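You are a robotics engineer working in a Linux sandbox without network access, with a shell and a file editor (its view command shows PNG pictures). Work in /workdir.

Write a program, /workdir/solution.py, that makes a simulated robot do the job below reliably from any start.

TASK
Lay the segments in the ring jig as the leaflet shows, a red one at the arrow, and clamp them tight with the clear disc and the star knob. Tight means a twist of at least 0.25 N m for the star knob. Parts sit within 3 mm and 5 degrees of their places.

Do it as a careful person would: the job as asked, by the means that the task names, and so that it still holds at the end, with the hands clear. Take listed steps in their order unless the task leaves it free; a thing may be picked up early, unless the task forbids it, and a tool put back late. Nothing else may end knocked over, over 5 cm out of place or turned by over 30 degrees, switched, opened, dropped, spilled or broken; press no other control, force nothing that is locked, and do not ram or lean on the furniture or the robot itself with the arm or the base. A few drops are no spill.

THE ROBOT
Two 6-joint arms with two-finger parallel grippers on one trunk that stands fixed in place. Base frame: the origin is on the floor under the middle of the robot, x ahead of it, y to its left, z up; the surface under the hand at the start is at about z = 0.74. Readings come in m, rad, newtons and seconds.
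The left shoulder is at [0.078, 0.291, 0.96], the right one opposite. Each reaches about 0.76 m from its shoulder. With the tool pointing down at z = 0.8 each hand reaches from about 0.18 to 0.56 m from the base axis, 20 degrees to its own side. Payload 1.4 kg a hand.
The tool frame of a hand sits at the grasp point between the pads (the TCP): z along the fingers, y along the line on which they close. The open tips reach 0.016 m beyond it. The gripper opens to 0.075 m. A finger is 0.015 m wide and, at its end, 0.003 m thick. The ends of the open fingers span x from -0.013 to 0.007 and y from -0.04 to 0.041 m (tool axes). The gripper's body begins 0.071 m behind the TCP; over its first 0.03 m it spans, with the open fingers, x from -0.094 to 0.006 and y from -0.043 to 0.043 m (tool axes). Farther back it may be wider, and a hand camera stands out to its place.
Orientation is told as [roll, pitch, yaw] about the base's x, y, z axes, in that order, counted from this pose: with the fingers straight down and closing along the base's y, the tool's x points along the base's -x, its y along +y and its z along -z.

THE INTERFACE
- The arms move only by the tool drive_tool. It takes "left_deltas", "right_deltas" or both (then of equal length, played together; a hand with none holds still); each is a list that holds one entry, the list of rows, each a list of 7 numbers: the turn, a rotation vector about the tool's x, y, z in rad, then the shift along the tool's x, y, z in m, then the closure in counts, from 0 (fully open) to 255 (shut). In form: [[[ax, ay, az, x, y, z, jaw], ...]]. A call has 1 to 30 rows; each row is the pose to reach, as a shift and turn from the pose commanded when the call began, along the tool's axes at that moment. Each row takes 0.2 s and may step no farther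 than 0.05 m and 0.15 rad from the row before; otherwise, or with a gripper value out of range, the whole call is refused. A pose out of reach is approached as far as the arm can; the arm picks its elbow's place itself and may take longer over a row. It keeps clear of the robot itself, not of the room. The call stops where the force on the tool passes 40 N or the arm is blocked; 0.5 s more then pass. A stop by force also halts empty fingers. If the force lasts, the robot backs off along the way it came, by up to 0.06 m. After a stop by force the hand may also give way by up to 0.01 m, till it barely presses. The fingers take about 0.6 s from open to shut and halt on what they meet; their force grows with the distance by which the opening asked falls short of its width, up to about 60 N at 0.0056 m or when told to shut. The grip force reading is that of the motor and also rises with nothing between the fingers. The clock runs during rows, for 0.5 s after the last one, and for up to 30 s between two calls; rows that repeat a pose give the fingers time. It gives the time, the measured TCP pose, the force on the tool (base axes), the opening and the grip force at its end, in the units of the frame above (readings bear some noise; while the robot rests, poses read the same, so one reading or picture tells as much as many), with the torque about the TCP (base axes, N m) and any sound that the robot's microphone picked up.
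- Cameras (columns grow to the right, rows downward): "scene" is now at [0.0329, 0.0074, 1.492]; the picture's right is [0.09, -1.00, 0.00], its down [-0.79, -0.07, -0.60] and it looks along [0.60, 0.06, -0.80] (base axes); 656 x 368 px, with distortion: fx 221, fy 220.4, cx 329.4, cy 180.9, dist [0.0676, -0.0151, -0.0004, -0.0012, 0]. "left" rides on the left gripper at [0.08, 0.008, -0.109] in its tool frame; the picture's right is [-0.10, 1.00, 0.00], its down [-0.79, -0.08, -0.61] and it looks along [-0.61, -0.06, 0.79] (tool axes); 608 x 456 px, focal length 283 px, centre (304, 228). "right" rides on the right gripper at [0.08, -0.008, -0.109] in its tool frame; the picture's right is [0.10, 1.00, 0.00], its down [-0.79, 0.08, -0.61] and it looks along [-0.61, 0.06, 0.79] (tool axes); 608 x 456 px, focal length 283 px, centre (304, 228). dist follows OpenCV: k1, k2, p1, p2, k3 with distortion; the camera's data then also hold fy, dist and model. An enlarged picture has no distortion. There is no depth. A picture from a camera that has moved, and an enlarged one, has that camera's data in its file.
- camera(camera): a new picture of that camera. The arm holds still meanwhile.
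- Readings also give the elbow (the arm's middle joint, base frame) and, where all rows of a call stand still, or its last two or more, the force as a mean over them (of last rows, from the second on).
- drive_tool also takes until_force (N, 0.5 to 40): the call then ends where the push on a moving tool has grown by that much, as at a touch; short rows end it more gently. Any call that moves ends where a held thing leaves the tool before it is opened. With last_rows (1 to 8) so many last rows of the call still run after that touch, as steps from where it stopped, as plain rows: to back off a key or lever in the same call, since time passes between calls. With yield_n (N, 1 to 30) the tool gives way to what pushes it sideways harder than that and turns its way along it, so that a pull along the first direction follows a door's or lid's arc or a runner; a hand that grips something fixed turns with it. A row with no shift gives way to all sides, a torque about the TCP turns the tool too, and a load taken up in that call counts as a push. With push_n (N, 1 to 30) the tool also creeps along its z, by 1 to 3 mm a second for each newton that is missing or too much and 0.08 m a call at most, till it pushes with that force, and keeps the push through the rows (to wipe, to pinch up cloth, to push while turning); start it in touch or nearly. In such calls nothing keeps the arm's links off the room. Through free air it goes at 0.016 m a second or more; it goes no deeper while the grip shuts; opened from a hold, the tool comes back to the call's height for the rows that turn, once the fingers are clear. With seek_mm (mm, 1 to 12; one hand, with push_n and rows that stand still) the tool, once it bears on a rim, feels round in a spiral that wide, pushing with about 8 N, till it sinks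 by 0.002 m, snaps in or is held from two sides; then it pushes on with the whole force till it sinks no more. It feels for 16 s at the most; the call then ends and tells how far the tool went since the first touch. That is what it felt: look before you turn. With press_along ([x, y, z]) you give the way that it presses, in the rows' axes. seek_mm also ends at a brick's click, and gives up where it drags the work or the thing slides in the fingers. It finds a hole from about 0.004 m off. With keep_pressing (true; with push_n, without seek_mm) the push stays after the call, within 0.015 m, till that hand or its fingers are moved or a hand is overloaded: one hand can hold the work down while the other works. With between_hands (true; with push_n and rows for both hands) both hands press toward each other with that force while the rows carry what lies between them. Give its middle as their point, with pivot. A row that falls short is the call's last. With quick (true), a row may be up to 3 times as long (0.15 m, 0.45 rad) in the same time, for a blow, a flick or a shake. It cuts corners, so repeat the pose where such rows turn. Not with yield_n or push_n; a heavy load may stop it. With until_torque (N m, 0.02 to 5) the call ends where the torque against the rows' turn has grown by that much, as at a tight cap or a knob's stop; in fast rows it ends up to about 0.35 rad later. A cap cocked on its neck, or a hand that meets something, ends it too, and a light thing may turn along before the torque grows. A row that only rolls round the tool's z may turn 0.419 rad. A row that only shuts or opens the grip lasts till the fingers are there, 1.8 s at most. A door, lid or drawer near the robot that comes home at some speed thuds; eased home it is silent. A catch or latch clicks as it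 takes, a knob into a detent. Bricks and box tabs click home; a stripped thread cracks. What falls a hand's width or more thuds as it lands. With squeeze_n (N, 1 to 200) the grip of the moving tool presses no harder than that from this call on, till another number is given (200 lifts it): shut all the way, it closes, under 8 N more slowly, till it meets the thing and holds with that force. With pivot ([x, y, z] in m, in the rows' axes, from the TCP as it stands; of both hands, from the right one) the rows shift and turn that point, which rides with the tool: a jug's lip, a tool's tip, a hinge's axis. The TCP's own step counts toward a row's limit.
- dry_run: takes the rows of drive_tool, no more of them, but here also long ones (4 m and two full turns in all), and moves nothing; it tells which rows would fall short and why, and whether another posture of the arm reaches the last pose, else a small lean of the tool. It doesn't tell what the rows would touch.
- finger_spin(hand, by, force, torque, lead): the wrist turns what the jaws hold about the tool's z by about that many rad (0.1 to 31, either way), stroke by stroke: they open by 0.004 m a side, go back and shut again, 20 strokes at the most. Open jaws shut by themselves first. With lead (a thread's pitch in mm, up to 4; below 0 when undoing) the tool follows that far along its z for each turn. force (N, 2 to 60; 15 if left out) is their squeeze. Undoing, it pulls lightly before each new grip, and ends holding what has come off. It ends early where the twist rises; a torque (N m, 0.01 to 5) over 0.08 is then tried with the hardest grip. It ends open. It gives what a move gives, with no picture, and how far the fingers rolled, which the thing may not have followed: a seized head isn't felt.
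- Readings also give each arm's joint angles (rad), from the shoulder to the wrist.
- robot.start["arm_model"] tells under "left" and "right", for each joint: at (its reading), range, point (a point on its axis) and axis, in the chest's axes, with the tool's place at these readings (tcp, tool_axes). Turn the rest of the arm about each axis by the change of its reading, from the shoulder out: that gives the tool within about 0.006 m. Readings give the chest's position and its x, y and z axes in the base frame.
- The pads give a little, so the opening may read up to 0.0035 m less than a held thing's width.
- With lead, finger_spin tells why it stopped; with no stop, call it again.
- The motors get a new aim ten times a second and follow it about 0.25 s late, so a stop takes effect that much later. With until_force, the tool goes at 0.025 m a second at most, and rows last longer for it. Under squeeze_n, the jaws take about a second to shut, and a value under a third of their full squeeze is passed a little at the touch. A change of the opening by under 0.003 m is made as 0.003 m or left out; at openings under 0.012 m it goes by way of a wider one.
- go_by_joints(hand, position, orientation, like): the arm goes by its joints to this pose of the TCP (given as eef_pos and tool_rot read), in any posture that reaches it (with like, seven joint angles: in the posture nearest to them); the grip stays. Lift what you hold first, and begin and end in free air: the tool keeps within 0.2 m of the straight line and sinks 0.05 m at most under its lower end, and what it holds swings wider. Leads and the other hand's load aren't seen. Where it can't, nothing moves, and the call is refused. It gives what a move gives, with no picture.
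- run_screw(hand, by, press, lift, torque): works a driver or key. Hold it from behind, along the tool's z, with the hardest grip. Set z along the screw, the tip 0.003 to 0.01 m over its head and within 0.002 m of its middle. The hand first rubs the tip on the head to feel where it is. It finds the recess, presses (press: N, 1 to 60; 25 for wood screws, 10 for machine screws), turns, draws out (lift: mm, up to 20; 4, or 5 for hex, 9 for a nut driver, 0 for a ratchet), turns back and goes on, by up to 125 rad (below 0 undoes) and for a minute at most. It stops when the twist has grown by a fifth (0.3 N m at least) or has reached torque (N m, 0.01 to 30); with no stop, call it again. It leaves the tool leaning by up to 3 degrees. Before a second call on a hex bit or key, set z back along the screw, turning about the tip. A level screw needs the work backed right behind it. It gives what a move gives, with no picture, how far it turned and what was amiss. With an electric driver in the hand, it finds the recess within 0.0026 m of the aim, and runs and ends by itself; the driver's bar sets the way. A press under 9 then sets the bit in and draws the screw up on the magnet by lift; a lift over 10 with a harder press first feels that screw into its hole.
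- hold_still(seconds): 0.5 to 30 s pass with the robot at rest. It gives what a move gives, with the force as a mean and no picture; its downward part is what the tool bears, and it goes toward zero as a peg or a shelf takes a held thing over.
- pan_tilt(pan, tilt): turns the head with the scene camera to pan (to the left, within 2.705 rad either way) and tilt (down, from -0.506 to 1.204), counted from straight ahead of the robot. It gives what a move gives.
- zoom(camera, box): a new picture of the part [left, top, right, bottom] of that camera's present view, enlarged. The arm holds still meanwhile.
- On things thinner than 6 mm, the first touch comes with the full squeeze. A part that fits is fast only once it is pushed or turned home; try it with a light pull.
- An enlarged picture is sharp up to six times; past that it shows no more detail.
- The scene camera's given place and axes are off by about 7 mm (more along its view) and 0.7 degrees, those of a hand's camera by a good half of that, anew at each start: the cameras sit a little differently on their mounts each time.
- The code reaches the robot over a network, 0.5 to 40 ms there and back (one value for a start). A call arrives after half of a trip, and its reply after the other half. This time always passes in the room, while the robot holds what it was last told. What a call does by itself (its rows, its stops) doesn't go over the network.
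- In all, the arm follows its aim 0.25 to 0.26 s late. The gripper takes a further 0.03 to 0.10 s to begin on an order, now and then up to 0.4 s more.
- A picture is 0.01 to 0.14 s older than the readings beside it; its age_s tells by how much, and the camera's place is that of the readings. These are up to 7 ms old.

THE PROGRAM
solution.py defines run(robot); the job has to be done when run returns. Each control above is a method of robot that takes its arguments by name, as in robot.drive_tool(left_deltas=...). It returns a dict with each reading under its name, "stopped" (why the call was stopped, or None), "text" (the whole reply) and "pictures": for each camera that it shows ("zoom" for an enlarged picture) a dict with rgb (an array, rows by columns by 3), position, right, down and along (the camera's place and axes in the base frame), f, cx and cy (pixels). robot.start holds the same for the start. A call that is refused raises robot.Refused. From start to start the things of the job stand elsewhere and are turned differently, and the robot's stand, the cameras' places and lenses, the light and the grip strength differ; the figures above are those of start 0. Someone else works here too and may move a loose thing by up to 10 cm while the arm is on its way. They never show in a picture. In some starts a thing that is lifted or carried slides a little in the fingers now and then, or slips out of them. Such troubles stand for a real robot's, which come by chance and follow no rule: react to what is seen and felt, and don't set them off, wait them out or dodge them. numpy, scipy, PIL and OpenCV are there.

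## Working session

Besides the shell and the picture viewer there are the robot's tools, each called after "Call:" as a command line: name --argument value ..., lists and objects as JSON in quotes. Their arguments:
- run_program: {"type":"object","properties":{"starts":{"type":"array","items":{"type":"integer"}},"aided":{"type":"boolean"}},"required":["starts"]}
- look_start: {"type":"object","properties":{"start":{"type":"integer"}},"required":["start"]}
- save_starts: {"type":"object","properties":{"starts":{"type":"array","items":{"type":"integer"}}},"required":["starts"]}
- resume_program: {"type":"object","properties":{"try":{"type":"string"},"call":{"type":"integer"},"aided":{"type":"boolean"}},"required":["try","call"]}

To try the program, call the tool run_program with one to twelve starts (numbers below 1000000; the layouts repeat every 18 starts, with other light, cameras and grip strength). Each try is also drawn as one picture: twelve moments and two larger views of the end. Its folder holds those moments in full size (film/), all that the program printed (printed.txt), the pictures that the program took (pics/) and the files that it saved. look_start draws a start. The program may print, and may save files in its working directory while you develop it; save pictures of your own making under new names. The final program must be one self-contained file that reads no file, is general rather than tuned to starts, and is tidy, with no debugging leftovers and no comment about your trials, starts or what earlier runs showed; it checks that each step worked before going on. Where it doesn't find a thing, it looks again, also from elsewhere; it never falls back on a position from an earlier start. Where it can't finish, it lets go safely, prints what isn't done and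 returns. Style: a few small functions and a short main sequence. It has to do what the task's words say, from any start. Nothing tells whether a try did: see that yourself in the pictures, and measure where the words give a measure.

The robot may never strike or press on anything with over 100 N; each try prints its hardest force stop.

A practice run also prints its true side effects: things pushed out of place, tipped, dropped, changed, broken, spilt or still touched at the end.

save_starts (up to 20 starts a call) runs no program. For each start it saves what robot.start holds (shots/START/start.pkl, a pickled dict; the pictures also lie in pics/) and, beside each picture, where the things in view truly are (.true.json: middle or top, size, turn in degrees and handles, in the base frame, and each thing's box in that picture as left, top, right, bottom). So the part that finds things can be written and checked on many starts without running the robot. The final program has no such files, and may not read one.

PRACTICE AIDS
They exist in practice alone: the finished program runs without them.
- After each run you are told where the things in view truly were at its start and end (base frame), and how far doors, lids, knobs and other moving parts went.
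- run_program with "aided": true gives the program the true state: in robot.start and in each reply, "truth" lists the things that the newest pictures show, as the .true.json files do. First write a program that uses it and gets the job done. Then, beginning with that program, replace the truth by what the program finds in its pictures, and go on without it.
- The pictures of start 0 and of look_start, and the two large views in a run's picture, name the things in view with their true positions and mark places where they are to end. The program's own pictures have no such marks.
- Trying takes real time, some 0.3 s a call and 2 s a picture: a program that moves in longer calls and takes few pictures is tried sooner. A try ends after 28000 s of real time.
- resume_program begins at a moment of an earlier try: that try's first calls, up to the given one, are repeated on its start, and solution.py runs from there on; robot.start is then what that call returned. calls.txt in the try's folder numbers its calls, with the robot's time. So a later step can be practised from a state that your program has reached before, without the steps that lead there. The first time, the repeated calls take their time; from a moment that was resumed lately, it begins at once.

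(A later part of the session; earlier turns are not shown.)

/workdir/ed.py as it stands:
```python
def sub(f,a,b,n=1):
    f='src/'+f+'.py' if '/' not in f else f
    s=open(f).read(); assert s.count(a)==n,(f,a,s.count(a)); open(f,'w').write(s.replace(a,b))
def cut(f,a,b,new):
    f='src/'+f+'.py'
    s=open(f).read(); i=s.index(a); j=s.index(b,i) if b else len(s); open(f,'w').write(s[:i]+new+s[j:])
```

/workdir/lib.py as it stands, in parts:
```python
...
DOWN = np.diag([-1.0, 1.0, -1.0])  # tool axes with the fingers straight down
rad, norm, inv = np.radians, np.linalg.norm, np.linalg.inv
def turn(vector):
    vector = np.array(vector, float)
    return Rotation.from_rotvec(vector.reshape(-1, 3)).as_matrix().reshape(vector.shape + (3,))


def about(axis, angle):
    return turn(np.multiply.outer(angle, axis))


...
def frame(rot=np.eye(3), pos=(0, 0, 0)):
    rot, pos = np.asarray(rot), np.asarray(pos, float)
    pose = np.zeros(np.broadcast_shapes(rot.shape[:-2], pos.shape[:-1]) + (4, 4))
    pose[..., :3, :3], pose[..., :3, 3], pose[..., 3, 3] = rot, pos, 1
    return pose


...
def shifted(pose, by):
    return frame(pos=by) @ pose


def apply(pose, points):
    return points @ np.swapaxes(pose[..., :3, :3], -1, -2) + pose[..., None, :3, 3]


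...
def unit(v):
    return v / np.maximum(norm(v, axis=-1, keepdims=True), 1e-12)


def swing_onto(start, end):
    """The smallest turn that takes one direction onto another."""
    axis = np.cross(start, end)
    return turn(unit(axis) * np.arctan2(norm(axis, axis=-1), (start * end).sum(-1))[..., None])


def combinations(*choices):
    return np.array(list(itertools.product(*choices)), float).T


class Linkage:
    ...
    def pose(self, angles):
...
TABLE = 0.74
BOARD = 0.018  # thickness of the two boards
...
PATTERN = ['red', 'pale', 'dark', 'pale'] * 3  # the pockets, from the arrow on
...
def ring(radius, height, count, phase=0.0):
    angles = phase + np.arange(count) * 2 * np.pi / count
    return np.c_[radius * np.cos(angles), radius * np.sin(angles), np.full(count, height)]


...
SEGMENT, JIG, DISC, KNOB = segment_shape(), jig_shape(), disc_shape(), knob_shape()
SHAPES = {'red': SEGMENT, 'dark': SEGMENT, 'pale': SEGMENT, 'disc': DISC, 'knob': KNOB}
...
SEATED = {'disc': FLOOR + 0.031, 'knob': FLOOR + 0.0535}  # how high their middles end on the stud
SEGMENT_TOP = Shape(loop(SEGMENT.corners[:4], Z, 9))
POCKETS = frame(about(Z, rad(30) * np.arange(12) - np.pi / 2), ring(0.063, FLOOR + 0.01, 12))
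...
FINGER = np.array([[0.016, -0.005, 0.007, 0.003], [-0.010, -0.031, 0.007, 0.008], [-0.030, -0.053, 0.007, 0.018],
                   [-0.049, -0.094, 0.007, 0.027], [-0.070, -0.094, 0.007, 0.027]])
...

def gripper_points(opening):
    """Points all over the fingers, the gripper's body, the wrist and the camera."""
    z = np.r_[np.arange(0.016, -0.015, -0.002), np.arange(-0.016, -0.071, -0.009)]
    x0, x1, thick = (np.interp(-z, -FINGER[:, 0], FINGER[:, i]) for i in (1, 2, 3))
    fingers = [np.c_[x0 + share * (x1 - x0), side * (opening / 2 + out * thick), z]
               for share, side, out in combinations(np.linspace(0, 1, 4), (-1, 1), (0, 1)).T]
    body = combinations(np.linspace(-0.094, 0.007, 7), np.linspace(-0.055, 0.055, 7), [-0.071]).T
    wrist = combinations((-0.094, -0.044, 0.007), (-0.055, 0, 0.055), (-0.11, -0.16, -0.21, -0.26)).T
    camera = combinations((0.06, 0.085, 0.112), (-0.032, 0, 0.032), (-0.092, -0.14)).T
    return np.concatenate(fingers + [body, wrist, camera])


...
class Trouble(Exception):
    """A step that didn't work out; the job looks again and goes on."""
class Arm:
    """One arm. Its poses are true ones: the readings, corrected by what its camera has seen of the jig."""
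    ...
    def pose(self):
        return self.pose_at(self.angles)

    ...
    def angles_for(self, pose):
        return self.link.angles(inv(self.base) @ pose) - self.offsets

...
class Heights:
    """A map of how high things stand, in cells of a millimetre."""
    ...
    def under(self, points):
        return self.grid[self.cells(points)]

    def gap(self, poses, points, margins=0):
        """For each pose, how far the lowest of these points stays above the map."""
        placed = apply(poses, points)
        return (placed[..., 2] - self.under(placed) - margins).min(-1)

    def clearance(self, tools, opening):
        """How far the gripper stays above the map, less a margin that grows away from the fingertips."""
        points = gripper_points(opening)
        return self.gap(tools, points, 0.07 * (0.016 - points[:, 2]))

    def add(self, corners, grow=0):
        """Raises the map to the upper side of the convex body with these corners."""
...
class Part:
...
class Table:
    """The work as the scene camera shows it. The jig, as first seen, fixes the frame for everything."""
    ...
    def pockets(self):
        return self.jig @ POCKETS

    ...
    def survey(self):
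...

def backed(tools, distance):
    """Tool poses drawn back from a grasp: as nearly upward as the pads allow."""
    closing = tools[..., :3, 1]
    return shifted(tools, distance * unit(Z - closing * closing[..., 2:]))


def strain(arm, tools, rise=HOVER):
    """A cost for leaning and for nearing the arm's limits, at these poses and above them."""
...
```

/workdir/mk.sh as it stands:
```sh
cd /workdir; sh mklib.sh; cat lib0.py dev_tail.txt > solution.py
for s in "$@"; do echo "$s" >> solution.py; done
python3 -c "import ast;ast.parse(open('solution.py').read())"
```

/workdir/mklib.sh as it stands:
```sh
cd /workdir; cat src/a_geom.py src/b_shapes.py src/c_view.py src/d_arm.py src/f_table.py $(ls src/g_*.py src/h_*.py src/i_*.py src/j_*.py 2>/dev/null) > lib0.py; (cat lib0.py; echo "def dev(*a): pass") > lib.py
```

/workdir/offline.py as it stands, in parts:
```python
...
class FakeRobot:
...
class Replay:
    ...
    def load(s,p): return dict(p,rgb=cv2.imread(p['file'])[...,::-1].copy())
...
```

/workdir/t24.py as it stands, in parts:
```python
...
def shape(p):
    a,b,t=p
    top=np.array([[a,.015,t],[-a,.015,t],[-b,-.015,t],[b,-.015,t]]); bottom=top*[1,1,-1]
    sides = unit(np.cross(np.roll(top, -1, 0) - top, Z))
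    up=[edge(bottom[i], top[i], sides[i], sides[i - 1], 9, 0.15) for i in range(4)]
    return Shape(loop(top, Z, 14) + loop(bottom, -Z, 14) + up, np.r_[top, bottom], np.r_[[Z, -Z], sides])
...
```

```bash
cd /workdir; cat > src/h_plan.py <<'E'


# ---------------------------------------------------------------- choosing grasps and places

HOVER = 0.06
BETWEEN_ARMS = np.array([0.34, 0])
NEVER = 100.0  # the cost of what can't be done
Move = collections.namedtuple('Move', 'cost arm part grasp')


def grasp_table(poses, width, costs, ways):
    """A record for each tool pose, in the part's frame, and each way to come at it: with some room beside the pads,
    and straight or with a tilt that the part follows as they shut."""
    records = []
    for room, tilt in ways:
        entries = poses @ frame(pos=0.008 * Z) @ frame(about(X, tilt)) @ frame(pos=-0.008 * Z)
        extra = 150 * (0.009 - room) + 5 * abs(tilt)
        records += [(pose, entry, width, width + 2 * room, cost + extra) for pose, entry, cost in zip(poses, entries, costs)]
    return np.array(records, [('pose', float, (4, 4)), ('entry', float, (4, 4)), ('width', float), ('opening', float), ('cost', float)])


def segment_grasps(closing, width, outward, face, least, extra, tilts=()):
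    """Grasps along one axis of a segment, in which the pads cover at least that share of the face."""
    sign, angle, shift, depth = combinations((1, -1), rad(np.arange(0, 360, 7.5)), (-0.007, -0.0035, 0, 0.0035), (-0.005, -0.001, 0.002, 0.005))
    y, z = np.outer(sign, closing), about(closing, angle) @ np.roll(closing, 1)
    poses = frame(np.stack([np.cross(y, z), y, z], -1), outward * Y) @ frame(pos=np.c_[-shift, 0 * shift, depth - 0.016])
    patch = apply(inv(poses), np.unique(combinations(*[np.linspace(-1, 1, 12)] * 3).T * face, axis=0) + outward * Y)
    share = ((patch[..., 2] < 0.016) & (patch[..., 0] < 0.007) & (patch[..., 0] > patch[..., 2] - 0.02)).mean(1)
    costs = extra - 0.6 * np.log(share + 0.01) + 30 * abs(shift + 0.002)
    ways = [(0.0035, 0), (0.006, 0)] + [(0.009, tilt) for tilt in (0, *tilts)]
    return grasp_table(poses[share > least], width, costs[share > least], ways)


def round_grasps(step, depth, lean_cost):
    """Grasps from above across the hub or the knob, with the fingertips that far below its middle."""
    yaw, lean = combinations(rad(np.arange(30, 390, step)), rad(np.arange(-30, 31, 7.5)))
    poses = frame(about(Z, yaw + np.pi / 2) @ about(Y, lean) @ DOWN, np.outer(0.004 * abs(lean) + 0.004 - depth, Z))
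    return grasp_table(poses @ frame(pos=-0.012 * Z), 0.04, lean_cost * abs(lean), [(0.005, 0), (0.009, 0)])


GRASPS = {DISC: round_grasps(15, 0.0005, 1), KNOB: round_grasps(30, 0.003, 10),
          SEGMENT: np.r_[segment_grasps(Y, 0.030, 0.0, (0.011, 0, 0.01), 0.2, 0),
                         segment_grasps(Z, 0.020, 0.001, (0.014, 0.014, 0), 0.11, 0, (-0.42, -0.25, 0.25, 0.42)),
                         segment_grasps(X, 0.038, 0.013, (0, 0.002, 0.01), 0.35, 1.2)]}


def strain(arm, tools, rise=HOVER):
    """A cost for leaning and for nearing the arm's limits, at these poses and above them."""
    leeway = np.minimum(arm.leeway(tools), arm.leeway(backed(tools, rise)))
    lean = np.arccos(np.clip(-tools[..., 2, 2], -1, 1))
    return np.where((leeway > 0) & (lean < rad(60)), 1.5 * lean ** 2 + np.exp(-abs(leeway) / 0.12), NEVER)


def crowding(gaps, weight=1000):
    """A cost for a gripper that passes things by less than its margins."""
    return np.where(gaps > -0.003, weight * np.maximum(0.002 - gaps, 0), NEVER)


def graspable(arm, part, heights):
    """The grasps by which this arm can take the part, with what they cost there."""
    grasps = GRASPS[part.shape].copy()
    grasps['cost'] += strain(arm, part.pose @ grasps['entry'])
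    for back in (0, 0.012, 0.03):
        grasps = grasps[grasps['cost'] < NEVER]
        grasps['cost'] += crowding(heights.clearance(backed(part.pose @ grasps['entry'], back), grasps['opening']))
    return grasps[grasps['cost'] < NEVER]


def seats(kind):
    """The poses, in the jig's frame, in which a part of that kind may end."""
    if kind in SEATED:
        return frame(about(Z, rad(np.arange(0, 360, 10))), SEATED[kind] * Z)
    return POCKETS[np.array(PATTERN) == kind]


def seat_costs(arm, table, kind, heights, holds):
    """For each tool pose on the part and each seat: the cost of lowering the part into it."""
    poses = table.jig @ seats(kind)
    tools = poses @ holds[:, None]
    if kind in SEATED:
        return strain(arm, tools)
    costs = strain(arm, tools, 0.04) + 2 * (1 - abs(holds[:, None, 2, 2]))
    costs[abs(holds[:, 1, 1]) < 0.95] = NEVER
    costs[:, heights.gap(poses, SEGMENT_TOP.points * 0.8) < 0.005] = NEVER
    able = costs < NEVER
    costs[able] += crowding(np.minimum(*(heights.clearance(tools[able], opening) for opening in (0.030, 0.038))), 300)
    return costs


def upright(pose):
    """A segment is alike on both sides: this is its pose with z upward."""
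    return pose if pose[2, 2] > 0 else pose @ frame(DOWN)


def rest_places(arms, table, kind):
    """Free places and turns for a part to lie flat, each with the cost of bringing it to its seat from there."""
    heights, spots = table.heights(), combinations(np.arange(0.29, 0.56, 0.015), np.arange(-0.45, 0.3, 0.015), [0]).T
    patch = np.concatenate([ring(radius, 0, 60) for radius in np.arange(0, 0.085 if kind == 'disc' else 0.05, 0.008)])
    levels = heights.under(spots[:, None] + patch)
    spots[:, 2] = levels[:, 0]
    spots = spots[(np.ptp(levels, axis=1) < 0.001) & (levels[:, 0] < TABLE + BOARD + 0.001)]
    spots = spots[np.argsort(norm(spots[:, :2] - BETWEEN_ARMS, axis=1))[:90:9]]
    places = frame(about(Z, rad(np.arange(0, 360, 15))), spots[:, None])
    grasps = GRASPS[SHAPES[kind]]
    grasps, costs = grasps[grasps['opening'] > grasps['width'] + 0.017], np.full(places.shape[:2], 10.0)
    for arm in arms:
        laying = grasps['cost'] + seat_costs(arm, table, kind, heights, grasps['pose']).min(1)
        best = np.argsort(laying)[:60]
        tools = shifted(places, 0.01 * Z)[:, :, None] @ grasps['pose'][best]
        totals = strain(arm, tools) + laying[best]
        tools = np.take_along_axis(tools, totals.argmin(-1)[..., None, None, None], 2)[:, :, 0]
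        costs = np.minimum(costs, totals.min(-1) + crowding(heights.clearance(tools, 0.048)))
    costs = np.max([np.roll(costs, step, 1) for step in (-1, 0, 1)], 0) + 2 * norm(spots[:, None, :2] - BETWEEN_ARMS, axis=-1)
    return places.reshape(-1, 4, 4), costs.ravel()


def plan_release(arm, shape, grasps, rests, heights):
    """The best of these grasps for setting a part down, flat or so that it tips flat: cost, grasp and tool pose."""
    ways = ((0, np.pi), rad([0, 12, 24, 32, 40])) if shape is SEGMENT else ([0], [0])
    index, flip, tip = combinations(np.argsort(grasps['cost'])[:500], *ways)
    grasps = grasps[index.astype(int)]
    tools = frame(about(Y, flip)) @ grasps['pose']
    tools = frame(turn(unit(np.cross(tools[:, :3, 2], -Z)) * tip[:, None])) @ tools
    tools = shifted(tools, np.outer(-apply(tools @ inv(grasps['pose']), shape.corners)[..., 2].min(1), Z))
    lean = np.arccos(np.clip(-tools[:, 2, 2], -1, 1))
    drop = np.maximum(0.002 - Heights().clearance(shifted(tools, TABLE * Z), grasps['width'] + 0.01), 0)
    costs = grasps['cost'] + 2 * tip + lean ** 2 + 400 * drop + NEVER * (lean > rad(60))
    best = np.argsort(costs)[:100]
    tools = rests[0][:, None] @ shifted(tools, np.outer(drop, Z))[best]
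    costs = costs[best] + rests[1][:, None] + strain(arm, tools)
    for place, way in zip(*np.unravel_index(np.argsort(costs, None)[:3000], costs.shape)):
        grasp, tool = grasps[best[way]], tools[place, way]
        if costs[place, way] < NEVER and heights.clearance(np.array([tool, backed(tool, 0.03)]), grasp['width'] + 0.01).min() > 0.001:
            return costs[place, way], grasp, tool
    return NEVER, None, None


def plan_move(arms, table, parts, whim):
    """The best way to lay one of these parts at once, or else to set one down so that it can be laid from there.
    whim varies the choice and sets it against setting down."""
    picks, moves = [], []
    for part in parts:
        part.pose = upright(part.pose)
        heights = table.heights(without=part)
        picks += [(arm, part, grasps, heights) for arm in arms if len(grasps := graspable(arm, part, heights))]
    for arm, part, grasps, heights in picks:
        grasps['cost'] += whim * np.random.rand(len(grasps))
        if part.kind == table.due:
            totals = grasps['cost'] + seat_costs(arm, table, part.kind, heights, grasps['pose']).min(1)
            moves.append(Move(totals.min(), arm, part, grasps[totals.argmin()]))
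    if min([move.cost for move in moves], default=NEVER) > 2.5:
        rests = {kind: rest_places(arms, table, kind) for kind in {part.kind for part in parts}}
        for arm, part, grasps, heights in picks:
            cost, grasp, _ = plan_release(arm, part.shape, grasps, rests[part.kind], heights)
            moves.append(Move(cost + 1 + 5 * whim, arm, part, grasp))
    return min((move for move in moves if move.cost < NEVER), key=lambda move: move.cost, default=None)


def in_the_way(arms, table, part):
    """The other parts that lie near the hand in the best grasp of this one."""
    grasps = np.concatenate([graspable(arm, part, table.fixed) for arm in arms])
    hand = apply(part.pose @ grasps['entry'][np.argsort(grasps['cost'])[:1]], gripper_points(0.05))
    return [other for other in table.loose if other is not part and (norm(hand - other.pose[:3, 3], axis=-1) < 0.04).any()]


def choose_move(arms, table, whim):
    """First what lies astray on the jig, then a part that is due, or else one that is in its way."""
    astray = [part for part in table.loose if norm((part.pose - table.jig)[:2, 3]) < 0.09]
    due = [part for part in table.loose if part.kind == table.due]
    move = plan_move(arms, table, astray, whim) or plan_move(arms, table, due, whim) \
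        or plan_move(arms, table, [other for part in due for other in in_the_way(arms, table, part)], whim)
    if not move:
        raise Trouble(f'no {table.due} part can be taken')
    return move
E
python3 - <<'E'
from ed import *
cut('b_shapes','def gripper_points',None,'''def gripper_shape():
    """Points all over the shut fingers, the gripper's body, the wrist and the camera, and how each moves on opening."""
    z = np.r_[np.arange(0.016, -0.015, -0.002), np.arange(-0.016, -0.071, -0.009)]
    x0, x1, thick = (np.interp(-z, -FINGER[:, 0], FINGER[:, i]) for i in (1, 2, 3))
    finger = np.concatenate([np.c_[x0 + share * (x1 - x0), out * thick, z] for share, out in combinations(np.linspace(0, 1, 4), (0, 1)).T])
    body = combinations(np.linspace(-0.094, 0.007, 7), np.linspace(-0.055, 0.055, 7), [-0.071]).T
    wrist = combinations((-0.094, -0.044, 0.007), (-0.055, 0, 0.055), (-0.11, -0.16, -0.21, -0.26)).T
    camera = combinations((0.06, 0.085, 0.112), (-0.032, 0, 0.032), (-0.092, -0.14)).T
    parts = finger, finger * [1, -1, 1], np.r_[body, wrist, camera]
    return np.concatenate(parts), np.outer(np.repeat([0.5, -0.5, 0], [len(part) for part in parts]), Y)


GRIPPER, JAW_TRAVEL = gripper_shape()


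def gripper_points(opening):
    return GRIPPER + np.multiply.outer(opening, JAW_TRAVEL)
''')
sub('f_table',"""        points = gripper_points(opening)
        return self.gap(tools, points, 0.07 * (0.016 - points[:, 2]))
""","""        return self.gap(tools, gripper_points(opening), 0.07 * (0.016 - GRIPPER[:, 2]))
""")
sub('a_geom','''def apply(pose''','''def backed(tools, distance):
    """Tool poses drawn back from a grasp: as nearly upward as the pads allow."""
    closing = tools[..., :3, 1]
    return shifted(tools, distance * unit(Z - closing * closing[..., 2:]))


def apply(pose''')
E
cat > t21.py <<'E'
from offline import *
import time,sys
np.set_printoptions(precision=3,suppress=True,linewidth=190)
start=pickle.load(open('shots/0/start.pkl','rb'))
class R: start=start
deg=lambda c:np.degrees(np.arccos(np.clip(c,-1,1)))
def play(T,arms):
    out=[]; stalls=0
    for step in range(40):
        if T.due=='knob' and T.topmost.kind=='knob': break
        try: m=choose_move(arms,T,.3*max(stalls-1,0))
        except Trouble as e: out.append(f'STUCK {e}'); break
        g=m.grasp; tool=m.part.pose@g['entry']; k=m.part.kind; room=(g['opening']-g['width'])/2; tilt=deg(g['entry'][:3,2]@g['pose'][:3,2])
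        o=f'{k[:1] if m.part.shape is SEGMENT else k}{m.arm.side[0].upper()} c{m.cost:.1f} w{g["width"]*1e3:.0f}'+(f' r{room*1e3:.0f}' if room<.0085 else '')+(f' TILT{tilt:.0f}' if tilt>1 else '')+f' l{deg(-tool[2,2]):.0f}'
        T.loose.remove(m.part); H=T.heights(); c=seat_costs(m.arm,T,k,H,g['pose'][None])[0]; stalls+=1
        if c.min()<NEVER and k==T.due:
            stalls=0
            if k in SEATED: T.topmost=Part(k,T.jig@seats(k)[0])
            else: p=np.nonzero(np.array(PATTERN)==k)[0][c.argmin()]; T.filled.append(p); T.fixed.add(apply(T.pockets[p],SEGMENT.corners)); o+=f'>{p}({c.min():.1f})'
        else:
            c,i,tool=plan_release(m.arm,m.part.shape,np.array([g]),rest_places(arms,T,k),H)
            p=upright(tool@inv(g['pose'])); tip=deg(p[2,2]); drop=apply(p,m.part.shape.corners)[:,2].min()-H.under(p[:3,3])
            p=frame(swing_onto(p[:3,2],Z)@p[:3,:3],[*p[:2,3],H.under(p[:3,3])+.01]); T.loose.append(Part(k,p))
            o+=f'>{p[:2,3].round(2)}'+(f' tip{tip:.0f} drop{drop*1e3:.0f} l{deg(-tool[2,2]):.0f}' if tip>1 or drop>.0005 else '')
        out.append(o)
    return out
if __name__=='__main__':
  for s in map(int,sys.argv[1:]):
    d=pickle.load(open(f'runs/010_start{s}/data.pkl','rb')); r=FakeRobot(d)
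    T=Table(r); T.survey(); arms=[Arm(R,x) for x in('left','right')]; t0=time.time(); out=play(T,arms)
    print(s,len(out),f'{time.time()-t0:.0f}s',' | '.join(out))
E
sh mk.sh; python3 -c "
from lib import *
print(len(GRASPS[SEGMENT]))"; python3 t21.py 28 > /tmp/a & python3 t21.py 32 > /tmp/b; wait; cat /tmp/a /tmp/b
```

```text
17064
28 19 7s rL c1.5 w30 l15>0(0.5) | rL c1.7 w30 l22>8(0.5) | rL c11.4 w38 l30>[0.34 0.05] tip40 drop-0 l20 | rR c1.1 w30 l7>4(0.1) | dL c1.1 w30 l0>10(0.3) | dL c2.6 w30 l0>[0.34 0.05] | dR c0.9 w30 l0>2(0.0) | dL c6.5 w20 l15>[0.32 0.  ] tip40 drop0 l50 | dR c1.5 w30 l7>6(0.4) | pL c0.9 w30 l0>11(0.1) | pL c1.4 w30 l15>9(0.5) | pL c1.7 w30 l23>1(0.5) | pL c2.4 w30 l30>7(1.0) | pL c2.5 w30 l0>[0.32 0.  ] | pR c0.9 w30 l8>3(0.1) | pL c3.5 w30 l7>[0.34 0.05] | pR c1.4 w30 l15>5(0.3) | discR c0.1 w40 l0 | knobR c0.2 w40 l0
32 20 7s rR c1.5 w30 l15>4(0.3) | rR c1.8 w30 l23>0(0.4) | rL c4.8 w30 l27>[0.34 0.  ] tip40 drop-0 l27 | rR c0.9 w30 l7>8(0.1) | dR c0.9 w30 l8>10(0.0) | dL c2.4 w30 l0>[0.34 0.  ] | dR c0.9 w30 l8>2(0.0) | dL c3.2 w30 l23>[0.34 0.  ] | dR c1.0 w30 l8>6(0.2) | pR c0.8 w30 l8>11(0.0) | pR c2.4 w30 l30>3(0.8) | pR c2.4 w30 l30>5(0.8) | pR c4.7 w30 l27>[0.34 0.  ] tip40 drop-0 l27 | pR c0.8 w30 l8>9(0.1) | pL c5.5 w38 l30>[0.34 0.  ] tip40 drop0 l20 | pR c0.9 w30 l7>1(0.0) | pL c8.7 w30 r3 l48>[0.34 0.  ] | pR c0.9 w30 l8>7(0.1) | discR c0.2 w40 l0 | knobR c0.1 w40 l0
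```

```bash
cd /workdir; cat > t43.py <<'E'
from t21 import *
d=pickle.load(open(f'runs/010_start28/data.pkl','rb')); T=Table(FakeRobot(d)); T.survey(); arms=[Arm(R,x) for x in('left','right')]
p=max([p for p in T.loose if p.kind=='red'],key=lambda p:p.pose[0,3]); p.pose=upright(p.pose)
H=T.heights(p)
a=arms[0]; print(a.link.low,a.link.high)
G=GRASPS[SEGMENT]; G=G[(G['width']<.025)&(G['opening']>.037)]; t=p.pose@G['entry']; lw=np.minimum(a.leeway(t),a.leeway(backed(t,.06))); seen=set()
for i in np.argsort(-lw)[:400]:
    pts=gripper_points(G[i]['opening']); P=apply(t[i],pts); gap=P[:,2]-H.under(P)-.07*(.016-pts[:,2]); j=gap.argmin(); key=(*t[i][:3,2].round(2),*t[i][:3,0].round(2))
    if key not in seen and t[i][2,2]<-.5: seen.add(key); print('z',t[i][:3,2].round(2),'x',t[i][:3,0].round(2),f'{gap[j]:.3f}',pts[j],f'{lw[i]:.2f}',a.angles_for(t[i]).round(2))
    if len(seen)>10: break
E
python3 t43.py
```

```text
[-3.019 -1.536 -0.206 -1.295 -1.536 -2.059] [2.583 2.06  2.814 1.776 1.536 2.06 ]
z [ 0.74  0.37 -0.56] x [-0.34 -0.5  -0.79] -0.054 [ 0.112  0.032 -0.092] 0.56 [-0.59  1.17  0.86  0.47 -0.81 -1.07]
z [ 0.7   0.3  -0.65] x [-0.4  -0.58 -0.71] -0.037 [ 0.112  0.032 -0.092] 0.53 [-0.55  1.16  0.83  0.56 -0.68 -1.14]
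z [ 0.65  0.23 -0.72] x [-0.45 -0.66 -0.61] -0.026 [ 0.112  0.032 -0.092] 0.49 [-0.53  1.17  0.79  0.63 -0.56 -1.2 ]
z [ 0.59  0.15 -0.79] x [-0.49 -0.72 -0.5 ] -0.017 [0.007 0.024 0.008] 0.46 [-0.49  1.17  0.76  0.7  -0.43 -1.24]
z [ 0.53  0.06 -0.84] x [-0.52 -0.76 -0.38] -0.017 [0.007 0.023 0.01 ] 0.41 [-0.46  1.18  0.71  0.76 -0.29 -1.27]
z [ 0.47 -0.03 -0.88] x [-0.54 -0.8  -0.26] -0.016 [0.007 0.023 0.01 ] 0.34 [-0.42  1.2   0.64  0.83 -0.16 -1.3 ]
z [ 0.34 -0.23 -0.91] x [0.56 0.83 0.  ] -0.001 [-0.006 -0.024  0.008] 0.33 [-0.49  1.18  0.67  0.88  0.04  1.67]
z [ 0.27 -0.33 -0.91] x [ 0.56  0.82 -0.13] -0.012 [-0.005 -0.023  0.01 ] 0.33 [-0.45  1.21  0.63  0.91  0.18  1.65]
z [ 0.4  -0.13 -0.91] x [0.56 0.82 0.13] -0.002 [-0.006 -0.024  0.008] 0.31 [-0.53  1.17  0.7   0.83 -0.09  1.68]
z [ 0.47 -0.03 -0.88] x [0.54 0.8  0.26] -0.004 [-0.006 -0.024  0.008] 0.29 [-0.57  1.19  0.73  0.79 -0.23  1.7 ]
z [ 0.53  0.06 -0.84] x [0.52 0.76 0.38] -0.007 [-0.094 -0.046 -0.052] 0.27 [-0.61  1.21  0.74  0.75 -0.36  1.73]
```

```bash
cd /workdir; python3 - <<'E'
from ed import *
sub('h_plan',"""    for back in (0, 0.012, 0.03):
        grasps = grasps[grasps['cost'] < NEVER]
        grasps['cost'] += crowding(heights.clearance(backed(part.pose @ grasps['entry'], back), grasps['opening']))
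""","""    grasps = grasps[grasps['cost'] < NEVER]
    gaps = [heights.clearance(backed(part.pose @ grasps['entry'], back), grasps['opening']) for back in (0, 0.012, 0.03)]
    grasps['cost'] += crowding(np.min(gaps, 0))
""")
sub('h_plan',"""    ways = [(0.0035, 0), (0.006, 0)] + [(0.009, tilt) for tilt in (0, *tilts)]
""","""    ways = [(0.0035, 0)] + list(itertools.product((0.006, 0.009), (0, *tilts)))
""")
E
sh mk.sh; cat >> t43.py <<'E'
g=graspable(a,p,H); g=g[np.argsort(g['cost'])]
for x in g[:6]: print(x['cost'].round(1),x['width'],x['opening'],(p.pose@x['entry'])[:3,2],(p.pose@x['entry'])[:3,3],(p.pose@x['pose'])[:3,2])
E
python3 t43.py | tail -6;  python3 t21.py 28 | cut -c1-300
```

```text
3.8 0.02 0.038 [ 0.204 -0.425 -0.882] [0.623 0.058 0.772] [-0.145 -0.214 -0.966]
3.9 0.02 0.032 [ 0.204 -0.425 -0.882] [0.62  0.054 0.769] [-0.145 -0.214 -0.966]
3.9 0.02 0.032 [ 0.204 -0.425 -0.882] [0.618 0.051 0.77 ] [-0.145 -0.214 -0.966]
3.9 0.02 0.032 [ 0.337 -0.229 -0.913] [0.618 0.051 0.774] [ 0.  0. -1.]
3.9 0.02 0.032 [ 0.337 -0.229 -0.913] [0.616 0.048 0.774] [ 0.  0. -1.]
3.9 0.02 0.038 [ 0.141 -0.518 -0.844] [0.622 0.057 0.771] [-0.215 -0.316 -0.924]
28 20 9s rL c1.5 w30 l15>0(0.5) | rL c1.7 w30 l22>8(0.5) | rL c18.1 w20 TILT24 l28>[0.32 0.  ] tip40 drop0 l50 | rR c2.6 w30 l0>[0.32 0.  ] | rR c1.0 w30 l8>4(0.1) | dL c1.1 w30 l0>10(0.3) | dL c2.6 w30 l0>[0.34 0.05] | dR c0.9 w30 l0>2(0.0) | dL c6.5 w20 l15>[0.32 0.  ] tip40 drop0 l50 | dR c1.5 w3
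```

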